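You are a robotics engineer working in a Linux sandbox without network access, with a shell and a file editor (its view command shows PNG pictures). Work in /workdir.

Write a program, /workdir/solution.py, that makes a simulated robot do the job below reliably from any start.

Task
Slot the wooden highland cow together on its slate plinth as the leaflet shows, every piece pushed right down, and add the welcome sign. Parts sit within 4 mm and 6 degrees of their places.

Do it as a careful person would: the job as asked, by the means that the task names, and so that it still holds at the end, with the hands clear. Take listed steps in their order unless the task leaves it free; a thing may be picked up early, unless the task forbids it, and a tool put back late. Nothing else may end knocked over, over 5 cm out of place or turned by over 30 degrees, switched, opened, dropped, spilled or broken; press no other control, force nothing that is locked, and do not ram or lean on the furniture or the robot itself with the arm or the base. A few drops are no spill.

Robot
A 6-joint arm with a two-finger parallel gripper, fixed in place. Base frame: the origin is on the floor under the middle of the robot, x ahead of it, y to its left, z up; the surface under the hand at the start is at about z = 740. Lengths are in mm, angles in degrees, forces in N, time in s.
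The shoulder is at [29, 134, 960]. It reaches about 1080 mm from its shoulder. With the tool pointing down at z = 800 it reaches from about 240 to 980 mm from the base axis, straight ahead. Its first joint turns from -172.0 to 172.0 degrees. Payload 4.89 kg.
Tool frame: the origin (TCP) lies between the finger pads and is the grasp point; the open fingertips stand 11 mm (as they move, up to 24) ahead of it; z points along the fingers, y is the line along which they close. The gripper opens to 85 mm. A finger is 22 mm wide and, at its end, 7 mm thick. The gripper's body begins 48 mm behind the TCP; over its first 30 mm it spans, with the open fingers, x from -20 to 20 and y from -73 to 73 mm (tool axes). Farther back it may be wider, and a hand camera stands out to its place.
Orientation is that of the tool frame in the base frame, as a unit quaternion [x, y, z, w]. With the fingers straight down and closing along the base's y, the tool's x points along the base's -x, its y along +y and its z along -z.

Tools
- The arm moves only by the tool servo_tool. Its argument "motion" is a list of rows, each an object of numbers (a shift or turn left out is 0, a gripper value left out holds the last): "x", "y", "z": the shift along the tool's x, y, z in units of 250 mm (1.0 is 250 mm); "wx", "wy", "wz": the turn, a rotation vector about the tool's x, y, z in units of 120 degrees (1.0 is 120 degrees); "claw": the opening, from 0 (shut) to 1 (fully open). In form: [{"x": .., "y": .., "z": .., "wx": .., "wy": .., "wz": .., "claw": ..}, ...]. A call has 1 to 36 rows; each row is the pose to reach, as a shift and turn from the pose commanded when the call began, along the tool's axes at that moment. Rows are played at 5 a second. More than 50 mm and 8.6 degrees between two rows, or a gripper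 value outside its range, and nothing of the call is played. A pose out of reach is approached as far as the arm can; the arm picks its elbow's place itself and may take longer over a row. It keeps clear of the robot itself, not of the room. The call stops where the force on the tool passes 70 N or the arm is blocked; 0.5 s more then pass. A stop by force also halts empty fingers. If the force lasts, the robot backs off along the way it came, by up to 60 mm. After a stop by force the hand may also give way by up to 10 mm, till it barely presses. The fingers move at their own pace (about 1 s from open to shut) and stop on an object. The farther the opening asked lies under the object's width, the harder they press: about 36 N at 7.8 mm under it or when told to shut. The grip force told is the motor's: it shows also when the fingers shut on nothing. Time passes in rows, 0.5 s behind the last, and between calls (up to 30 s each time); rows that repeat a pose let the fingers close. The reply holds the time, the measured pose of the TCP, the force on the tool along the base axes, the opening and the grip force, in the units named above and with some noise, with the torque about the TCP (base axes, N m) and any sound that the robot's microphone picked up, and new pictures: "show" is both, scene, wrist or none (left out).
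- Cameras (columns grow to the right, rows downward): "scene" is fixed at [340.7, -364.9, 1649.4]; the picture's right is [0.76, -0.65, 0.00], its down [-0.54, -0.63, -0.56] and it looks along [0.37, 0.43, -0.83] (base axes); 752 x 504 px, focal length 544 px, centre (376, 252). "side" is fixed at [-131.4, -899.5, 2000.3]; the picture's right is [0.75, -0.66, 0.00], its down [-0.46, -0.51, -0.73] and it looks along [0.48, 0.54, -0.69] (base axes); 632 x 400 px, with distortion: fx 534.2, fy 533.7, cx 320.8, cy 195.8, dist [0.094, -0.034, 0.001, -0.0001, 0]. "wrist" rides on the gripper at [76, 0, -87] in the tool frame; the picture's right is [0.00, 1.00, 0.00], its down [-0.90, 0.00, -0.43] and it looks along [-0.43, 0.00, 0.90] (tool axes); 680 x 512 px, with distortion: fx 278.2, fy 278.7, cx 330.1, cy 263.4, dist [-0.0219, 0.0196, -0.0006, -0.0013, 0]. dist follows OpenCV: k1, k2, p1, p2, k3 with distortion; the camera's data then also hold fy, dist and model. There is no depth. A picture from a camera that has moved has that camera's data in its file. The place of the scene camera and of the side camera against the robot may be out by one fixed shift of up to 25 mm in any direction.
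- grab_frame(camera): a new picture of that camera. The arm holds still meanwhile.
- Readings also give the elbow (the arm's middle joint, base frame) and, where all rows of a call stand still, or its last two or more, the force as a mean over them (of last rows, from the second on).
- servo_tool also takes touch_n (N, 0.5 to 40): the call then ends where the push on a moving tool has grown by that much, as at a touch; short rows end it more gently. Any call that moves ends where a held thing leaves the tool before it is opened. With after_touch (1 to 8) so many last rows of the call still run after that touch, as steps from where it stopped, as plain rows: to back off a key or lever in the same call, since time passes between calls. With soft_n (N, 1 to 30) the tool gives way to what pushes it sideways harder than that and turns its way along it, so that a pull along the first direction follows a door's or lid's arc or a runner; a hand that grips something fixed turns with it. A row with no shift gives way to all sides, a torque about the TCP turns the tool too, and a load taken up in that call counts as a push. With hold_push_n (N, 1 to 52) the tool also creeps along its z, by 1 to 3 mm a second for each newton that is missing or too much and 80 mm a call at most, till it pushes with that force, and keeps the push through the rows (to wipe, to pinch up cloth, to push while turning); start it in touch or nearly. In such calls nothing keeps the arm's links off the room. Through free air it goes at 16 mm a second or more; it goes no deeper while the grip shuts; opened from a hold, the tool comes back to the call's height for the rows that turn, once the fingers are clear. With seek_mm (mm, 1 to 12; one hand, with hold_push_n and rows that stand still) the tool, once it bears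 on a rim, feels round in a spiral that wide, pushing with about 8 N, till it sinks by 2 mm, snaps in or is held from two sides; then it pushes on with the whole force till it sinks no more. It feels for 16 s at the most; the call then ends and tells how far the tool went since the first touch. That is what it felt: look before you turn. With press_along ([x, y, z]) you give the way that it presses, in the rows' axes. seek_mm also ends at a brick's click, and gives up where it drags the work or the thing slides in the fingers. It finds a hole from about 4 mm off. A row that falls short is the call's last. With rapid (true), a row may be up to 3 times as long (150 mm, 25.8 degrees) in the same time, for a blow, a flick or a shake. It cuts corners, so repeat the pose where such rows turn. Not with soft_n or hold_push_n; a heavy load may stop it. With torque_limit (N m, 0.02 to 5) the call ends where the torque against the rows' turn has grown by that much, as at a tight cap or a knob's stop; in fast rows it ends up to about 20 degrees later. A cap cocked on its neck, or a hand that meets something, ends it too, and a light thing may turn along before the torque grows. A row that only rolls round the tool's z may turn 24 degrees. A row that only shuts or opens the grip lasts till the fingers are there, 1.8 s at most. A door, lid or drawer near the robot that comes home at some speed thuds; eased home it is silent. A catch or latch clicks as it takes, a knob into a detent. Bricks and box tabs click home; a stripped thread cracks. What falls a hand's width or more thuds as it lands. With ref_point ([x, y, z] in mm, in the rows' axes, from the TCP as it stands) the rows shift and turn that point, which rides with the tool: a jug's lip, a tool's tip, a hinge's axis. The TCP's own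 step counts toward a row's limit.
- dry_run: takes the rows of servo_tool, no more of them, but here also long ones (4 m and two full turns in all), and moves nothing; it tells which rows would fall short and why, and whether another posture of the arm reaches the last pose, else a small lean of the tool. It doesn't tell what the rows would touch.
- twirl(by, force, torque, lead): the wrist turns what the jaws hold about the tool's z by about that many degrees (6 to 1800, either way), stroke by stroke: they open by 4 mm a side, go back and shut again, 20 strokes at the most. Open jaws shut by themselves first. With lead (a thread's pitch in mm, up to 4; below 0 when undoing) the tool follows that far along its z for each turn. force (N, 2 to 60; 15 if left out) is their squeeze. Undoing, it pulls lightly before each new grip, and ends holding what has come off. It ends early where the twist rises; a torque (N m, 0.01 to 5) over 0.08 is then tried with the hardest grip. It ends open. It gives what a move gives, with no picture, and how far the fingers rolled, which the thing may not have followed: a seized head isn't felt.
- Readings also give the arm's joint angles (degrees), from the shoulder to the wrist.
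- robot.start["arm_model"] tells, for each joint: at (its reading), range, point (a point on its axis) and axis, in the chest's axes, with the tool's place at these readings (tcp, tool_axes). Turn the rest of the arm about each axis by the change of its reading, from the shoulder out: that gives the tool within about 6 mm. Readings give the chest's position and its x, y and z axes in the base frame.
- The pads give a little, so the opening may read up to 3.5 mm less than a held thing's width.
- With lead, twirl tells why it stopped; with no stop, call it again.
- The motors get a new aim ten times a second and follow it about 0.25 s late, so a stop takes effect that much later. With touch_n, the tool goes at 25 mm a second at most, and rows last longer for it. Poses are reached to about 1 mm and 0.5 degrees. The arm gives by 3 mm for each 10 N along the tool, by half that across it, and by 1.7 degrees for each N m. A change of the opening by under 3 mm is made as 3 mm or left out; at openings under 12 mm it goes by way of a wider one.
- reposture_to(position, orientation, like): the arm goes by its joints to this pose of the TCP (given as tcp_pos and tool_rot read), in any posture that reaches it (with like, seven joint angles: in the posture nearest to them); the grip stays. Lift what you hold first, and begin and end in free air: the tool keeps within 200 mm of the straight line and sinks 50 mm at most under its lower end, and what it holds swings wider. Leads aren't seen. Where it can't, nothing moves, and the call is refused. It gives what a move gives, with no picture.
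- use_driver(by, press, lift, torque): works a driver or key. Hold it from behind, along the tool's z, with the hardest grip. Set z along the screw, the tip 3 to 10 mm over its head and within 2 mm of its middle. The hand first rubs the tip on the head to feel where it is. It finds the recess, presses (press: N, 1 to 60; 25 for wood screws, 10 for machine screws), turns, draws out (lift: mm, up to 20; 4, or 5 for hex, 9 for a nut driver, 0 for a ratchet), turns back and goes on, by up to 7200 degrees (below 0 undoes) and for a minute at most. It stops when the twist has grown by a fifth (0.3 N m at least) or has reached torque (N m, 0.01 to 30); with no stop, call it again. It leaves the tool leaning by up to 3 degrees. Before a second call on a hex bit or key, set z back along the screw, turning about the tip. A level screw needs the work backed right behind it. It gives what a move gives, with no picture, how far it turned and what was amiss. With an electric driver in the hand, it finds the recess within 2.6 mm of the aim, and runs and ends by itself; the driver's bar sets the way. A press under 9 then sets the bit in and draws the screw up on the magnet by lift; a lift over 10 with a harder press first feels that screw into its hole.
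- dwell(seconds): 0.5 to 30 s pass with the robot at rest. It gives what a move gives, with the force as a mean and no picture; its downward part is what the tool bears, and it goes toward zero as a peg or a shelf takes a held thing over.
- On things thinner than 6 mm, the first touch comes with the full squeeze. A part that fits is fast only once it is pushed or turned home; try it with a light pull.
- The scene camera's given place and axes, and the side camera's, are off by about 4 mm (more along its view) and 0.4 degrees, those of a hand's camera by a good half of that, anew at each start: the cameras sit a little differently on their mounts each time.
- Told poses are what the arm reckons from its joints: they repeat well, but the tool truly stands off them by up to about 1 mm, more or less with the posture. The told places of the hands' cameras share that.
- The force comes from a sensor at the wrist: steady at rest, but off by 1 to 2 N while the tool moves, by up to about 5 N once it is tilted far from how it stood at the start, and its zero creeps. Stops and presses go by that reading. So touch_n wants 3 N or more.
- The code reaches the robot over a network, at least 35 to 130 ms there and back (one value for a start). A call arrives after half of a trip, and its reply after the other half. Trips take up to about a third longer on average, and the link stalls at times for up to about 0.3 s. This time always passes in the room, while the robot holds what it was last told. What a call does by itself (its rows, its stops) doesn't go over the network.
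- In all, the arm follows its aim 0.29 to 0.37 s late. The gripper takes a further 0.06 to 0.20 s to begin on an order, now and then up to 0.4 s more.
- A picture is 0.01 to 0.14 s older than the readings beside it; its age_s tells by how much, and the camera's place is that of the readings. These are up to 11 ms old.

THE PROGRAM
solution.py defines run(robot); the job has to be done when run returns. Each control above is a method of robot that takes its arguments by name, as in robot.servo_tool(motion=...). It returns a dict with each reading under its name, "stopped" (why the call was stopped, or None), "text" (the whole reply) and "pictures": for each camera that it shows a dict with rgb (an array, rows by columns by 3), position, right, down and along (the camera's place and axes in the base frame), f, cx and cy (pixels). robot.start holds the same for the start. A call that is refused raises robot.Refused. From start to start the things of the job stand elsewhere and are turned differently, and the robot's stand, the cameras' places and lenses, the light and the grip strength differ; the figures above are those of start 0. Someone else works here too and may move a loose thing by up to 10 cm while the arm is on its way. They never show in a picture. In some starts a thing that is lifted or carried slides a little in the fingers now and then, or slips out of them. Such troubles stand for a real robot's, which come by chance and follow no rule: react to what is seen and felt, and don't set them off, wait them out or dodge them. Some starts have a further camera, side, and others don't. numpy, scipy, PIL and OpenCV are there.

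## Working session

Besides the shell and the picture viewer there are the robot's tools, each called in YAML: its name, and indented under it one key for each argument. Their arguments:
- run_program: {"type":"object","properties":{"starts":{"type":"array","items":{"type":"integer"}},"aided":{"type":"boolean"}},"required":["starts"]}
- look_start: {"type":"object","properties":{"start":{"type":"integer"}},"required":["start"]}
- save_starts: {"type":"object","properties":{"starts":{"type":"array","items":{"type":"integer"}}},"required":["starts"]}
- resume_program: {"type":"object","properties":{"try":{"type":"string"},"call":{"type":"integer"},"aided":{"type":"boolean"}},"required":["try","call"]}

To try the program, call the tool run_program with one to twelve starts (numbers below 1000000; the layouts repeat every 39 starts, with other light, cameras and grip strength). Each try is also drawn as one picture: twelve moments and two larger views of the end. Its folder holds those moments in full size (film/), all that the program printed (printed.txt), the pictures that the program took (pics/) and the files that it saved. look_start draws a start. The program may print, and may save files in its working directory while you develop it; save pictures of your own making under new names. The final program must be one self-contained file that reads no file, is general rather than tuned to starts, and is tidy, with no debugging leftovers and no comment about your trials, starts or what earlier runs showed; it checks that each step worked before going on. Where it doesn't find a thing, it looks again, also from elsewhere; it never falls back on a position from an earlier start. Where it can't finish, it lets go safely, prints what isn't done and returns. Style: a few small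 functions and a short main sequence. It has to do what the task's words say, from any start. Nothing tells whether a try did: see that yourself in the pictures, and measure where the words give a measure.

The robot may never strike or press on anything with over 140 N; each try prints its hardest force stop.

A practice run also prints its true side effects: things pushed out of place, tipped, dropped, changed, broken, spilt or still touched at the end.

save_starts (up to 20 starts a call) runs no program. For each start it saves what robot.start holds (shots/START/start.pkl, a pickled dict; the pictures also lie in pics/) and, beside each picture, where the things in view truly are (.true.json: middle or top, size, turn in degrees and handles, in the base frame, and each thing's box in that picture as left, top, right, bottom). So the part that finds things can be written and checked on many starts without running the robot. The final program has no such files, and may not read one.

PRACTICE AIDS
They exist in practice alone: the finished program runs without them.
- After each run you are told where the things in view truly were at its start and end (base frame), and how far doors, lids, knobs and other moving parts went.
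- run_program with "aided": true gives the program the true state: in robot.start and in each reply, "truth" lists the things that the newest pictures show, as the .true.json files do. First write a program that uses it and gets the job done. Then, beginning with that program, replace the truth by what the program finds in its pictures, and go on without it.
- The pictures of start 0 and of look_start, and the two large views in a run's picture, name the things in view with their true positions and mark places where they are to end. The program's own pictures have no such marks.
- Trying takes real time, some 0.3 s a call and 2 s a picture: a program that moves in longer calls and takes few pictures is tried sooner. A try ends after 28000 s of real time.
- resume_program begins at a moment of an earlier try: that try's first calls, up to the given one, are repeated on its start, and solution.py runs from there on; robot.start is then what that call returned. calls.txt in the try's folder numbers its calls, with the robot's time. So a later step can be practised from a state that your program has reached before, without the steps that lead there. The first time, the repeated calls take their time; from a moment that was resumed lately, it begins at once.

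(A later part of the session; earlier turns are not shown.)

```bash
cd /workdir && ls && cat build.sh && cat src/h_job.py
```

```text
__pycache__
aided.py
arm.py
base.py
build.sh
cs.py
data.py
dev.py
drops.py
drops2.py
ed.py
ev.py
fin.py
final_044.py
geo.py
hook.py
inh.py
inj2.py
inject.py
loc.py
loc2.py
loc3.py
mk6.py
mont.py
nores.py
outl.py
par.sh
pics
rec.py
rect.py
res.py
rp.py
rpp.py
runs
shots
solution.py
src
src_v1
src_v2
src_v3
src_v4
src_v5
start0
t1.py
t10.py
t11.py
t12.py
t165.py
t173.py
t2.py
t20.py
t21.py
t3.py
t302.py
t302b.py
t4.py
t5.py
t6.py
t7.py
t8.py
t9.py
t_arr.py
t_lay.py
t_loc.py
t_sv.py
tab.py
truth.py
v
x.py
x1.py
x2.py
x3.py
x4.py
x5.py
x6.py
#!/bin/sh
cd /workdir
if [ "$1" = final ]; then cat src/*.py | grep -v "^ *print(' " > solution.py; else cat src/*.py hook.py $1 > solution.py; fi
python -m py_compile solution.py


# ---------------------------------------------------------------- the job

def across(y, z):
    return at(0, y - 10, z)


# In the leaflet's order: the piece, its seat on the plinth, the height of the rim of its slot, and how near
# to its seat it has to come to be surely in that slot.
STEPS = [('legs', at(0, y, FOOT), PLINTH_TOP, 7) for y in LEG_SLOTS] + [
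    ('backbone', across(0, 60) @ rz(90), 95, 13),
    ('large rib', across(12, 49), 125, 19), ('large rib', across(-12, 49), 125, 19),
    ('medium rib', across(36, 53), 125, 19), ('medium rib', across(-36, 53), 125, 19),
    ('small rib', across(60, 58), 125, 19), ('small rib', across(-60, 58), 125, 19),
    ('horns', across(83, 93), 135, 16), ('face', across(104, 80), 135, 21),
    ('muzzle', across(146, 70), 107, 11), ('fringe', across(125, 106), 135, 11),
    ('tail', across(-84, 66), 125, 19), ('sign', at(SIGN_SLOT, 0, FOOT) @ rz(-90), PLINTH_TOP, 0)]
# Where a slot is felt for: the shift along it, the shift across it, and the turn.
AROUND = [(0, 0, 0), (0, 1.5, 0), (0, -1.5, 0), (0, 0, 1.2), (0, 0, -1.2), (3.5, 0, 0), (-3.5, 0, 0),
          (-1.5, -0.7, 0), (1.5, 0.7, 0), (7, 0, 0), (-7, 0, 0)]


class Job:
    def __init__(self, robot):
        self.arm = Arm(robot)
        self.bench = Bench(self.arm)
        self.plinth = self.bench.plinth
        self.misses = 0         # how often the fingers have failed to take up the piece in work
        self.piece = None       # the piece in work
        self.hand = None        # the tool's pose in that piece's frame, while it is held

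    def check_hold(self):
        if not self.arm.holds:
            raise Trouble('the hand is empty')

    def grip(self, hand):
        self.arm.move(opening=0, rest=5)
        print(' grip', self.piece.name, self.arm.reply['opening'])
        self.hand = hand
        self.piece.leave()
        self.check_hold()

    def pick(self, mouth):
        """Takes the piece out of its slot, in a grip with which it can be brought to the mouth of its seat."""
        arm, bench, piece = self.arm, self.bench, self.piece
        depth = piece.shape.high[2] - GRIPS[piece.name][1]
        for _ in range(3):
            rest, colour = bench.measure(piece)
            others = np.vstack([shape.body(pose) for shape, pose in bench.things(but=piece.stand)])
            hand, tip, astride, tipped = plan_grip(piece, rest, mouth, others)
            hover = leaned(astride @ at(z=-depth - 12) if tip else at(z=depth + 12) @ astride)
            opening = 16 + depth * abs(np.tan(np.radians(tip)))
            arm.move(leaned(raised(hover, bench.skyline() + TIP + 15)), opening=opening)
            if bench.stays(piece.stand, arm.look(hover, step=30)):
                break
        else:
            raise Trouble(f'the {piece.stand.name} does not stay in its place')
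        if not arm.move(astride, step=5, rest=1, touch_n=6):
            arm.move(hover, step=10)
            raise Trouble('the fingers met something')
        if tip:
            arm.move(tipped @ hand, opening=12, step=3)
        print(' tip', tip, 'x', apply(hand, (0, 0, TIP))[0], 'tilt', np.degrees(np.arcsin(hand[0, 2])))
        self.grip(hand)
        piece.colour = colour       # only the grip makes sure that it was the piece that was seen
        arm.move(tipped @ at(z=25) @ hand, step=6)
        self.check_hold()

    def carry(self, stand, local):
        """Takes the held piece high over a pose on the stand, and sees that the stand is in its place."""
        arm, bench = self.arm, self.bench
        for _ in range(3):
            over = leaned(raised(stand.pose @ local, bench.skyline() + 15) @ self.hand)
            arm.rise(over[2, 3])
            self.check_hold()
            view = arm.look(over)
            self.check_hold()
            if bench.stays(stand, view):
                return
            bench.follow(stand, turn=yaw_of(over @ DOWN) - yaw_of(stand.pose), height=over[2, 3] + 20)

    def try_slot(self, seat, clearance):
        """Lowers the held piece toward the seat. Gives the way that is left."""
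        arm, mouth = self.arm, at(z=clearance) @ seat @ self.hand
        if arm.aim[2, 3] < mouth[2, 3] - 1:
            arm.move(raised(arm.aim, mouth[2, 3]), step=10)
        arm.settle(mouth, step=15)
        left = arm.lower(seat @ self.hand)
        self.check_hold()
        return left

    def insert(self, seat, clearance, slack, shifts=AROUND):
        """Lowers the held piece into a slot, trying round about where it meets a rim. Tells whether it went in."""
        centre, stops = np.zeros(3), []
        for shift in shifts:
            x, y, turn = centre + shift
            left = self.try_slot(seat @ at(x, y) @ rz(turn), clearance)
            print(' insert', self.piece.name, centre + shift, left, self.arm.reply['contact_force'])
            if left < slack:
                return True
            if stops and left < min(stops) - 6:
                centre = centre + shift
            stops.append(left)
        return False

    def regrip(self, yaw):
        """Stands the piece on the table, where it rights itself between the loosened fingers, and grips it anew."""
        arm, plinth = self.arm, self.plinth
        points = self.bench.obstacles(apply(plinth.pose, (-150, 0, 0)))
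        for y in 0, 40, -40, 80, -80:
            spot = at(-150, y) @ rz(yaw)
            goal = plinth.pose @ spot
            if is_free(self.piece.shape, goal, points) and can_come(goal @ self.hand, 13, points):
                self.carry(plinth, spot)
                self.try_slot(goal, 35)
                print(' regrip', y, arm.pose[2, 3] - (goal @ self.hand)[2, 3])
                arm.move(opening=12.3, rest=3)
                arm.move(goal @ self.hand, step=3, rest=1, touch_n=6)
                self.grip(self.hand)
                arm.move(at(z=25) @ arm.aim, step=6)
                return

    def slot_in(self, seat, rim, slack):
        """Lets the piece down into its seat. If it stops short, it may have slid in the fingers."""
        arm, (_, z, lowest) = self.arm, GRIPS[self.piece.name]
        short = max(0, lowest + 11 * abs(self.hand[0, 2]) - seat[2, 3] - z)
        for shifts in AROUND[:3], AROUND:
            self.carry(self.plinth, seat)
            goal = self.plinth.pose @ seat @ at(z=short)
            if self.insert(goal, rim + 18 - seat[2, 3] - short, max(2.5, slack - short), shifts):
                break
            if shifts is AROUND:
                raise Trouble('stuck over its seat')
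            self.regrip(yaw_of(seat))
        # Between two ribs there is just room for a finger, if it keeps a little to the outer one.
        outward = 1.2 * np.sign(seat[1, 3] + 10) * (rim > 100)
        arm.move(at(*outward * self.plinth.pose[:3, 1]) @ arm.aim, opening=12.3, rest=3)

    def press(self):
        """Pushes the piece down with the shut fingers, and feels that its top is at the right height."""
        arm, piece = self.arm, self.piece
        height = {'horns': 56.5, 'backbone': 65}.get(piece.name, piece.shape.high[2])
        point = self.plinth.pose @ piece.slot @ at(0, 5 * (piece.name == 'muzzle'), height)
        lift = max(25, arm.aim[2, 3] + 8 - TIP - point[2, 3])
        above = leaned(point @ at(z=lift) @ rz(180 * (piece.name in LONG)) @ DOWN @ at(z=-TIP))
        arm.move(raised(arm.aim, above[2, 3]), step=10)
        arm.move(above, opening=0, rest=2)
        goal = at(z=-lift) @ above
        arm.move(at(z=25) @ goal)
        arm.lower(goal)
        # Beyond the legs, a firm push would tip the backbone.
        arm.move(at(z=-6 if abs(piece.slot[1, 3] + 10) < 50 else -1) @ arm.aim, step=3, rest=2)
        high = arm.pose[2, 3] - goal[2, 3]
        print(' press', piece.name, high, arm.reply['contact_force'])
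        arm.move(at(z=25) @ goal, step=15)
        if high > 2.5:
            raise Trouble('not right down')

    # ------------------------------------------------------------ the sign, whose slot the ribs overhang

    def sign_at(self, x, z):
        """The sign on the plinth, leaning to the front, with the front edge of its foot at x and z."""
        return at(x, 0, z) @ rz(-90) @ rx(20) @ at(y=THICK / 2)

    def finger_at(self, x, z, lean=55, opening=0, y=-38):
        """The tool's pose that has the front finger's tip at this place on the plinth."""
        return self.plinth.pose @ at(x, y, z) @ ry(-lean) @ at(opening / 2, 0, TIP) @ rz(90) @ DOWN

    def slot_sign(self):
        """Wedges the leaning sign in its slot, and tips it upright with one finger."""
        arm = self.arm

        def held_at(x, z, y=0):
            return self.plinth.pose @ at(y=y) @ self.sign_at(x, z) @ self.hand

        self.carry(self.plinth, self.sign_at(-110, 50))
        arm.move(held_at(-110, 50))
        arm.settle(held_at(-65, 34), step=10)
        arm.move(held_at(-65, 14), step=1.5, touch_n=4)
        self.check_hold()
        slid = arm.pose[2, 3] - held_at(-65, PLINTH_TOP)[2, 3]
        print(' sign slid', slid)
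        self.hand = at(z=slid / np.cos(np.radians(20))) @ self.hand
        for x, y in (0, 0), (-1, 0), (-0.5, -1.3), (-0.5, 1.3), (-1, 0), (-0.5, -3), (-0.5, 4):
            arm.move(at(z=5) @ arm.aim, step=4)
            arm.settle(held_at(x - 57.2, 24, y), step=4)
            arm.move(held_at(x - 57.2, 14, y), step=1.5, touch_n=4)
            arm.move(held_at(x - 59.3, 15.8, y), step=2, rest=2)
            print(' sign wedge', apply(inv(self.plinth.pose) @ arm.pose @ inv(self.hand), (0, -3, 0)), arm.reply['contact_force'])
            self.check_hold()
            if arm.pose[2, 3] < arm.aim[2, 3] + 1.7:
                break
        else:
            arm.move(held_at(-65, 34), step=10)
            arm.move(held_at(-110, 50))
            raise Trouble('stuck over its seat')
        arm.move(self.finger_at(-67.1, 41.2, 26, 14), opening=14, rest=2)
        for lean in 35, 52:
            arm.move(self.finger_at(-67.1, 41.2, lean, 14), turn=5, rest=1)
        arm.move(self.finger_at(-58.3, 39, 52, 14), step=1.5, rest=3)
        arm.move(self.finger_at(-75, 55, 52, 14), step=8)

    def press_end(self, y):
        """Pushes one end of the sign down. Gives how much too high it stays."""
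        arm = self.arm
        arm.move(self.finger_at(-80, 65, y=y), opening=0, rest=2)
        arm.move(self.finger_at(-52, 65, y=y))
        arm.move(self.finger_at(-52, 42, y=y), step=2, rest=1, touch_n=8)
        high = arm.pose[2, 3] - self.finger_at(-52, 47.7, y=y)[2, 3]
        print(' sign press', y, high, arm.reply['contact_force'])
        arm.move(self.finger_at(-80, 65, y=y), step=15)
        return abs(high)

    def press_sign(self):
        """Pushes both ends of the sign down. If the one at the cow's head rides on the rim, it is pushed off that."""
        arm, away = self.arm, self.finger_at(-110, 185, 20)
        if arm.aim[2, 3] > away[2, 3] - 50:
            arm.move(away)
        tail, head = self.press_end(-38), self.press_end(38)
        if tail < 7 < head:
            for x, z, y in (-80, 65, 78), (-53, 35, 78):
                arm.move(self.finger_at(x, z, y=y), step=15)
            arm.move(self.finger_at(-53, 35, y=59.5), step=2, rest=1, touch_n=6)
            for x, z, y in (-53, 35, 68), (-80, 65, 68):
                arm.move(self.finger_at(x, z, y=y), step=15)
            head, tail = self.press_end(38), self.press_end(-38)
        arm.move(away @ rz(45))
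        if max(tail, head) > 2.5:
            raise Trouble('not right down')

    # ------------------------------------------------------------ when a piece goes astray

    def plan_shift(self, grips):
        """Of the grips (hand, opening), the first with which the piece can be stood in a slot, or else be laid over
        the table's edge, where it can be taken by its faces. Gives it with the goal and the slot's place."""
        bench, shape = self.bench, self.piece.shape
        slots = [(stand.pose @ slot, (stand, slot)) for stand, slot in bench.free_slots(self.piece)]
        for goal, place in slots + [(pose, None) for pose in bench.ledges(shape)]:
            points = bench.obstacles(goal[:3, 3])
            if is_free(shape, goal, points):
                for hand, opening in grips:
                    if (opening < 20 or not place) and can_come(goal @ hand, opening, points):
                        return hand, opening, goal, place

    def set_down(self, opening, goal, place):
        """Brings the held piece to a slot, or to the table's edge, and lets go of it."""
        arm = self.arm
        arm.swing(goal @ self.hand)
        self.check_hold()
        if place:
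            self.carry(*place)
            goal = place[0].pose @ place[1]
            on_top = self.try_slot(goal @ at(y=10), 35)
            if not self.insert(goal, on_top + 8, on_top - 6):
                raise Trouble(f'stuck over the {place[0].name}')
            self.piece.enter(*place)
        else:
            self.try_slot(goal, 15)
        arm.move(opening=opening, rest=3)
        arm.move(arm.aim @ at(z=-30), step=15)
        arm.unwind()

    def drag(self, pose):
        """Slides a piece that can't be gripped where it lies, with the fingertips on its face, if there is a way."""
        arm, shape = self.arm, self.piece.shape
        others = self.bench.obstacles(apply(pose, shape.centre))
        plan = abs(pose[2, 1]) > 0.5 and plan_drag(shape, pose, others, self.bench.edge)
        print(' fetch drag', plan and (plan[0][:3, 3], plan[0][:3, 2], plan[1]))
        if not plan:
            return False
        tool, shift = plan
        arm.swing(tool @ at(z=-50))
        arm.settle(tool @ at(z=-50), step=30, opening=0)
        arm.move(tool @ at(z=8), step=3, touch_n=4)
        arm.move(at(*shift) @ arm.aim, step=4, hold_push_n=6)
        print(' fetch dragged', arm.pose[:3, 3], arm.reply['contact_force'], arm.reply['stopped'])
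        arm.aim = arm.pose
        arm.move(arm.aim @ at(z=-50), step=15)
        return True

    def fetch(self, pose):
        """Takes the piece from where it lies, one stage on toward a slot."""
        arm, shape = self.arm, self.piece.shape
        grips = grips_on(shape, pose, self.bench.obstacles(apply(pose, shape.centre)), self.misses)
        plan = grips and self.plan_shift(grips)
        print(' fetch', len(grips), *((' axis', (pose @ plan[0])[:3, 2], 'at', apply(plan[0], (0, 0, tip_at(plan[1]))), plan[1], 'to', plan[3] and plan[3][0].name, (plan[2] @ plan[0])[:3, 3], (plan[2] @ plan[0])[:3, 2]) if plan else ()))
        if not plan or self.misses % 3 == 2:
            self.misses += 1
            if self.drag(pose):
                return
        if not plan:
            raise (Trouble if self.misses < 3 else Stuck)('a piece lies where it can not be gripped')
        hand, opening, goal, place = plan
        hover = pose @ hand @ at(z=-30)
        self.misses += 1
        arm.swing(hover)
        arm.settle(hover, step=30, opening=opening)
        arm.move(pose @ hand, step=4, rest=1, touch_n=6)
        if norm((arm.aim - pose @ hand)[:3, 3]) > (7 if opening < 20 else 3):
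            arm.move(hover, step=10)
            raise Trouble('the fingers met something')
        self.grip(inv(pose) @ arm.aim)
        if not 4 < opening - arm.reply['opening'] < 17:
            arm.move(opening=opening, rest=3)
            arm.move(hover, step=8)
            raise Trouble('not held as planned')
        arm.move(at(z=30) @ arm.aim if is_level(hover) else hover, step=8)
        self.check_hold()
        self.misses -= 1
        self.set_down(opening, goal, place)

    def rescue(self, seat):
        """Takes a piece that stands nowhere one stage on toward a slot, unless it is found in one."""
        if self.arm.holds:
            plan = self.plan_shift([(self.hand, 16 if self.arm.reply['opening'] < 12 else 85)])
            if not plan:
                raise Stuck('there is no slot to put a piece back in')
            return self.set_down(*plan[1:])
        pose, place = self.bench.locate(self.piece, seat)
        self.piece.enter(*place) if place else self.fetch(pose)

    # ------------------------------------------------------------ the steps

    def place(self, seat, rim, slack):
        piece, plinth = self.piece, self.plinth
        if piece.stand is not plinth:
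            self.pick(raised(plinth.pose @ seat, TABLE + rim + 20))
            self.slot_sign() if piece.name == 'sign' else self.slot_in(seat, rim, slack)
            piece.enter(plinth, seat)
        if piece.name != 'legs':
            self.press_sign() if piece.name == 'sign' else self.press()
        point = apply(plinth.pose @ seat, (0, -60 * (piece.name == 'sign'), 0))
        if not self.bench.is_seated(piece, self.arm.look_at(point, yaw_of(plinth.pose), (-60, 60), 965)):
            raise Trouble('not seen in its seat')

    def add(self, name, seat, rim, slack):
        """One step of the leaflet. After any trouble the piece is looked for, and the step tried again."""
        goal = (self.plinth.pose @ seat)[:3, 3]
        self.piece = min((piece for stand in self.bench.stands[1:] for piece in stand.pieces if piece.name == name),
                         key=lambda piece: norm((piece.stand.pose @ piece.slot)[:3, 3] - goal))
        self.misses = 0
        for _ in range(16):
            try:
                if self.piece.stand:
                    return self.place(seat, rim, slack)
                self.rescue(seat)
            except Trouble as trouble:
                print(f'Trouble with the {name}: {trouble}')
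                self.piece.leave()
        raise Stuck('a step keeps failing')

    def let_go(self):
        """Puts down before the plinth what the hand still holds, and takes the hand clear."""
        arm = self.arm
        if arm.holds:
            arm.unwind()
            down = at(*apply(self.plinth.pose, (-170, 0, TIP))) @ DOWN
            arm.move(raised(down, HIGH))
            arm.move(down, step=8, touch_n=6)
            arm.move(opening=min(85, arm.reply['opening'] + 20), rest=3)
        arm.rise(1020)


def run(robot):
    job = Job(robot)
    steps = list(STEPS)
    try:
        job.bench.survey([name for name, *_ in STEPS if name not in LONG])
        while steps:
            job.add(*steps[0])
            del steps[0]
        print('Done')
    except (Stuck, Trouble, robot.Refused) as reason:
        print(f'Stopped, as {reason}. Not done:', ', '.join(name for name, *_ in steps))
    try:
        job.let_go()
    except robot.Refused as reason:
        print(f'The hand could not be taken clear: {reason}')
```

```bash
cd /workdir && cat src/e_arm.py src/f_grips.py
```

```text
# ---------------------------------------------------------------- the arm

DOWN = ry(180)    # the fingers point down and the camera is toward -x
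SHOULDER = 60, 0, 960
CLEAR = 955.0     # with the TCP at this height, the empty hand passes over everything of the kit
HIGH = 1035.0     # and at this one, over the leaflet too
OPEN_AIR = at(670, 60, 1080)
# The level hand on either side of the turn at which the wrist goes over, with the arm's joint angles there.
BEFORE_TURN = OPEN_AIR @ rz(100) @ ry(90) @ rz(180), [-27, 41, 0, 63, 15, 37, 0]
AFTER_TURN = OPEN_AIR @ ry(90) @ rz(180), [-12, 2, 0, 120, 31, -78, 0]


class Trouble(Exception):
    """A step didn't work, and may be tried again."""


class Stuck(Exception):
    """The job can't go on."""


def is_level(pose):
    return pose[2, 2] > -0.4


def wrist_at(pose):
    """The middles of the wrist's joints, from the hand inward. A level hand hangs under the wrist."""
    outer = apply(pose, (0, 0, -242))
    x, y, _ = outer - SHOULDER
    across = rz(np.degrees(np.arctan2(y, x) - np.arcsin(min(1, 134 / np.hypot(x, y)))))[:3, 1]
    link = np.cross(pose[:3, 2], across)
    link *= 100 / norm(link) * (-np.sign(link[2]) if is_level(pose) else 1)
    return np.array([outer, outer - link, outer - link - 134 * across])


def reachable(pose):
    """Whether the arm is long enough for the pose, and its wrist keeps off its stops and the robot's body."""
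    outer, middle, inner = wrist_at(pose)
    axis, across = pose[:3, 2], (middle - inner) / 134
    if is_level(pose):
        free = abs(axis[2]) < 0.15 and np.cross(axis, across)[2] > 0.4 and norm(outer[:2] - (100, -40)) > 245
    else:
        free = abs(axis @ across) < 0.83 and pose[:3, 0] @ (outer - middle) < 96
    return free and norm(inner - SHOULDER) < 804


def leaned(pose, pivot=None):
    """The pose, leaned toward the robot about the pivot (or the fingertips) till the arm reaches it."""
    x, y, z = apply(pose, (0, 0, TIP)) if pivot is None else pivot
    frame = at(x, y, z) @ rz(np.degrees(np.arctan2(y, x)))
    poses = [frame @ ry(-angle) @ inv(frame) @ pose for angle in range(50)]
    return next(filter(reachable, poses), pose)


def plain(pose):
    """High over the pose's place, pointing down, and with the wrist midway between its stops."""
    x, y, z = pose[:3, 3]
    return leaned(at(x, y, max(z, HIGH)) @ rz(np.degrees(np.arctan2(y, x)) - 10) @ DOWN)


def tip_at(opening):
    """How far the fingertips stand ahead of the TCP."""
    return TIP - 13.2 * ((opening - 10) / 75) ** 2


def clashes(tool, opening, points):
    """Whether the hand or the wrist meets any of the points."""
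    local = apply(inv(tool), points)
    if cdist(wrist_at(tool), points[local[:, 2] < -100]).min(initial=100) < 62:
        return True
    x, y, z = local[(np.abs(local[:, :2]) < 105).all(1)].T
    back, aside = tip_at(opening) - z, np.abs(y) - opening / 2
    inside = np.abs(x) < np.interp(back, (40, 41, 100, 101), (12, 21, 21, 50))
    inside &= aside < np.interp(back, (0, 7, 40, 46), (8, 16, 16, 37))
    camera = (x > 0) & (x < 105) & (np.abs(y) < 40) & (z < -60)
    return (inside & (back > 1.5) & ((aside > -1) | (back > 40)) | camera).any()


class Arm:
    """Keeps track of the commanded pose, `aim`, from which the rows of a call are counted."""

    def __init__(self, robot):
        self.robot, self.reply, self.mount = robot, robot.start, np.eye(4)
        self.aim, self.shut = self.pose, False

    @property
    def pose(self):
        return pose_of(self.reply['tcp_pos'], Rotation.from_quat(self.reply['tool_rot']).as_matrix())

    @property
    def holds(self):
        return self.shut and self.reply['opening'] > 3

    def move(self, goal=None, opening=None, step=45, turn=8, rest=0, **options):
        """Goes straight to the goal, by rows of `step` mm and `turn` degrees. Tells whether nothing stopped it."""
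        way = np.zeros(6) if goal is None else untwist(inv(self.aim) @ goal)
        count = int(np.clip(np.ceil(max(norm(way[:3]) / step, norm(way[3:]) / turn)), 1, 36 - rest))
        grip = {} if opening is None else {'claw': float(opening) / 85}
        rows = [dict(zip(('x', 'y', 'z', 'wx', 'wy', 'wz'), (way * share / np.repeat((250, 120), 3)).tolist()), **grip)
                for share in np.minimum(np.arange(1, count + rest + 1) / count, 1)]
        self.reply = self.robot.servo_tool(motion=rows, **options)
        self.shut = self.shut if opening is None else opening == 0
        stopped = self.reply['stopped']
        if 'measured one' in (stopped or '') or 'out of reach' in self.reply['text']:
            self.aim = self.pose
            return False
        if stopped:
            got = untwist(inv(self.aim) @ self.pose)[:3]
            way = way * np.clip(got @ way[:3] / (way[:3] @ way[:3] + 1e-9), 0, 1)
        self.aim = self.aim @ twist(way)
        return not stopped

    def settle(self, goal, **options):
        """Goes to a goal in free air, and brings the aim in line with the measured pose there."""
        if self.move(goal, rest=1, **options):
            self.aim = self.aim @ twist(untwist(inv(self.aim) @ self.pose) * np.repeat((0.7, 0.3), 3))

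    def look(self, goal, **options):
        self.settle(goal, show='wrist', **options)
        return View(self.reply['pictures']['wrist'], self.pose, self.reply['opening'], self.mount)

    def rise(self, height=CLEAR):
        if self.aim[2, 3] < height - 2:
            self.move(leaned(raised(self.aim, height)))

    def turn_over(self, start, end, like):
        """Turns the wrist over, in open air."""
        self.move(pose_of(OPEN_AIR[:3, 3], self.aim[:3, :3]))
        self.move(start)
        turn = Rotation.from_matrix(end[:3, :3]).as_quat()
        self.reply = self.robot.reposture_to(position=end[:3, 3].tolist(), orientation=turn.tolist(), like=like)
        self.aim = self.pose if self.reply['stopped'] else end

    def unwind(self):
        """Goes up, and lets the fingers point down."""
        self.rise(HIGH)
        if self.reply['joint angles'][5] < 0:
            self.turn_over(AFTER_TURN[0], *BEFORE_TURN)
        self.move(plain(self.aim))

    def swing(self, goal):
        """Goes high over a goal that may be turned in any way."""
        self.unwind()
        if is_level(goal):
            self.turn_over(BEFORE_TURN[0], *AFTER_TURN)
            self.move(pose_of(OPEN_AIR[:3, 3], goal[:3, :3]))
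        else:
            self.move(plain(goal))
        self.move(leaned(raised(goal, HIGH)))

    def look_at(self, point, yaw, sides, height=CLEAR):
        """Views of the point from above, with the hand so far to each side."""
        self.rise(height - 10)
        above = at(*point[:2], height) @ rz(yaw) @ DOWN
        return [self.look(leaned(above @ at(-25, side), point)) for side in sides]

    def lower(self, goal, push=4):
        """Goes down to the goal by touch, with a light push where it sticks. Gives the way that is left."""
        while not self.move(goal, step=3, touch_n=8) and self.pose[2, 3] > goal[2, 3] + 1.5:
            stuck = self.pose[2, 3]
            self.move(at(z=-push) @ self.aim, step=2, rest=2)
            if self.pose[2, 3] > stuck - push / 2:
                break
        return self.pose[2, 3] - goal[2, 3]


# ---------------------------------------------------------------- grips

# Where the fingertips hold a standing piece (x, z), and how low over the table they fit in between its neighbours.
GRIPS = {'legs': (0, 64, 0), 'backbone': (0, 40, 0), 'large rib': (0, 72, 126.5), 'medium rib': (0, 64, 126.5),
         'small rib': (-17, 52, 114), 'horns': (0, 36, 136.5), 'face': (0, 50, 144), 'muzzle': (-17, 25, 102),
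         'fringe': (0, 30, 143), 'sign': (38, 25, 0), 'tail': (0, 45, 126.5)}
LONG = 'backbone', 'sign'     # these have holders of their own, and go along the plinth


def plan_grip(piece, rest, mouth, others):
    """The tool's pose on a standing piece, and how far its holder is to be tipped, to stay in reach at both ends.
    Gives them with the tool's pose astride the piece, and the tipped piece's pose."""
    usual, z, _ = GRIPS[piece.name]
    places = (usual, -24, 24, -48, 48, -72) if piece.name == 'backbone' else (usual,)
    for x, angle in itertools.product(places, sorted(range(-42, 43), key=abs)):
        tilt, tip = (angle, 0) if piece.stand.slots else (0, angle)
        hand = at(x, 0, z) @ ry(tilt) @ rz(180 * (piece.name in LONG)) @ DOWN @ at(z=-TIP)
        tipped = rest @ about((0, -15 * np.sign(tip), -FOOT), rx(tip))
        astride = rest @ about((x, 0, (z + piece.shape.high[2]) / 2), rx(tip)) @ hand
        if all(map(reachable, (astride, tipped @ at(z=40) @ hand, mouth @ hand))):
            if not (tip and (clashes(astride, 45, others) or clashes(tipped @ hand, 25, others))):
                return hand, tip, astride, tipped
    raise Trouble('no grip is in reach')


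def strips(shape):
    """The finger-wide strips of a shape, in all directions: a cost, the strip's frame, and its points' x and z."""
    for angle in range(-180, 180, 15):
        for side in range(-120, 121, 10):
            frame = at(*shape.centre) @ ry(angle) @ at(side)
            x, _, z = apply(inv(frame), shape.face).T
            if np.ptp(x[np.abs(x) < 11] if (np.abs(x) < 3).any() else 0) > 18:
                yield abs(angle), abs(side), frame, x[np.abs(x) < 11], z[np.abs(x) < 11]


def pinches(shape):
    """Grips on the shape's faces: their cost, the tool's pose in the shape's frame, and the opening to come with."""
    for angle, side, frame, _, z in strips(shape):
        for depth, turn in itertools.product((24, 16, 10), (0, 180)):
            if (z > z.max() - depth).sum() > 13 * depth:
                yield angle + side + 3 * (24 - depth), frame @ at(z=z.max() - depth) @ rz(turn) @ DOWN @ at(z=-TIP), 16


def clamps(shape):
    """Grips on the shape's edges, in the same form. Edges that run along the pads cost least."""
    for _, side, frame, x, z in strips(shape):
        width, flat = np.ptp(z) + 1, min(np.ptp(x[z > z.max() - 1.6]), np.ptp(x[z < z.min() + 1.6]))
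        if width < 79 and flat > 4.5:
            for face, lean, roll in itertools.product((90, -90), (0, 20, -20, 40, -40), (0, 3, -3)):
                sink = THICK / 2 - 0.5 - 11 * np.sin(np.radians(abs(lean))) - abs(roll) / 3
                tips = frame @ at(z=(z.max() + z.min()) / 2) @ rx(face) @ at(z=sink) @ ry(lean) @ rx(57 * roll / width)
                cost = side + abs(lean) + 15 * abs(roll) + 600 / flat
                yield cost, tips @ at(z=-tip_at(width)), min(85, width + 12)


def hooks(shape):
    """Grips with the corner of one finger in the shape's slot, in the same form."""
    z = shape.face[np.abs(shape.face[:, 0]) < 2, 2]
    opening = np.ptp(z) + 12
    if z.min() > 40:
        for face, turn, side in itertools.product((90, -90), (0, 180), (1, -1)):
            corner = at(z=(z.max() + z.min()) / 2) @ ry(turn) @ rx(face) @ at(z=2 - THICK / 2) @ ry(45 * side)
            yield 120, corner @ at(11 * side, 0, -tip_at(opening)), opening


def is_free(shape, pose, points, way=(0, 0, 1)):
    """Whether the shape can be drawn out of the pose this way and then be lifted, or come in the same way."""
    face = apply(pose, shape.centre + 0.92 * (shape.face[::7] - shape.centre))
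    tree = cKDTree(points[(points[:, 2] > face[:, 2].min() + 2) & (norm(points - face.mean(0), axis=1) < 200)])
    shifts = (min(far, 30) * np.array(way) + (0, 0, max(0, far - 30)) for far in range(10, 140, 4))
    return all(np.isfinite(tree.query(face + shift, distance_upper_bound=2)[0]).sum() < 4 for shift in shifts)


def can_come(tool, opening, points):
    """Whether the hand can come down behind the pose, go straight to it, and rise from it."""
    hover = tool @ at(z=-30)
    poses = [tool, hover, at(z=30) @ hover, at(z=70) @ hover]
    if -0.6 < tool[2, 2] < -0.15 or not all(map(reachable, poses if is_level(tool) else (tool, at(z=10) @ hover))):
        return False
    return not any(clashes(pose, opening, points) for pose in poses)


def plan_drag(shape, pose, others, edge):
    """The tool's pose with the shut fingers on the shape, and the shift that takes the shape to more room."""
    centre, body = apply(pose, shape.centre), shape.body(pose)[:, :2]
    tree = cKDTree(others[others[:, 2] > TABLE + 2, :2])

    def room(shift):
        return sum(tree.query(body + share * shift[:2])[0].clip(max=30).mean() for share in (0.3, 0.6, 1))

    shifts = [apply(rz(angle), (50, 0, 0)) for angle in range(0, 360, 15)]
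    shifts = sorted((shift for shift in shifts if apply(inv(edge), centre + shift)[0] > 40), key=room)[:-6:-1]
    for lean, shift, yaw in itertools.product((0, 20, -20, 35, -35), shifts, (0, 45, -45, 90, -90)):
        tool = at(*centre) @ at(z=THICK / 2) @ rz(yaw) @ ry(lean) @ DOWN @ at(z=-TIP)
        if can_come(at(z=5) @ tool, 0, others) and can_come(at(*shift) @ at(z=5) @ tool, 0, others):
            return tool, shift


def grips_on(shape, pose, others, attempt):
    """The ways (hand, opening) to take the shape from the pose: the best first, but shuffled more at each attempt."""
    random = np.random.default_rng(attempt)
    points = np.vstack([others, shape.body(pose)])

    def usable(grips):
        grips = sorted(((cost + 60 * (pose @ hand)[2, 2] + (10 + 40 * attempt) * random.random(), hand, opening)
                        for cost, hand, opening in grips), key=lambda grip: grip[0])
        return itertools.islice((grip for grip in grips if can_come(pose @ grip[1], grip[2], points)
                                 and is_free(shape, pose, others, -(pose @ grip[1])[:3, 2])), 120)

    grips = [*usable(pinches(shape)), *usable([*clamps(shape), *hooks(shape)])]
    return [grip[1:] for grip in sorted(grips, key=lambda grip: grip[0])]
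```

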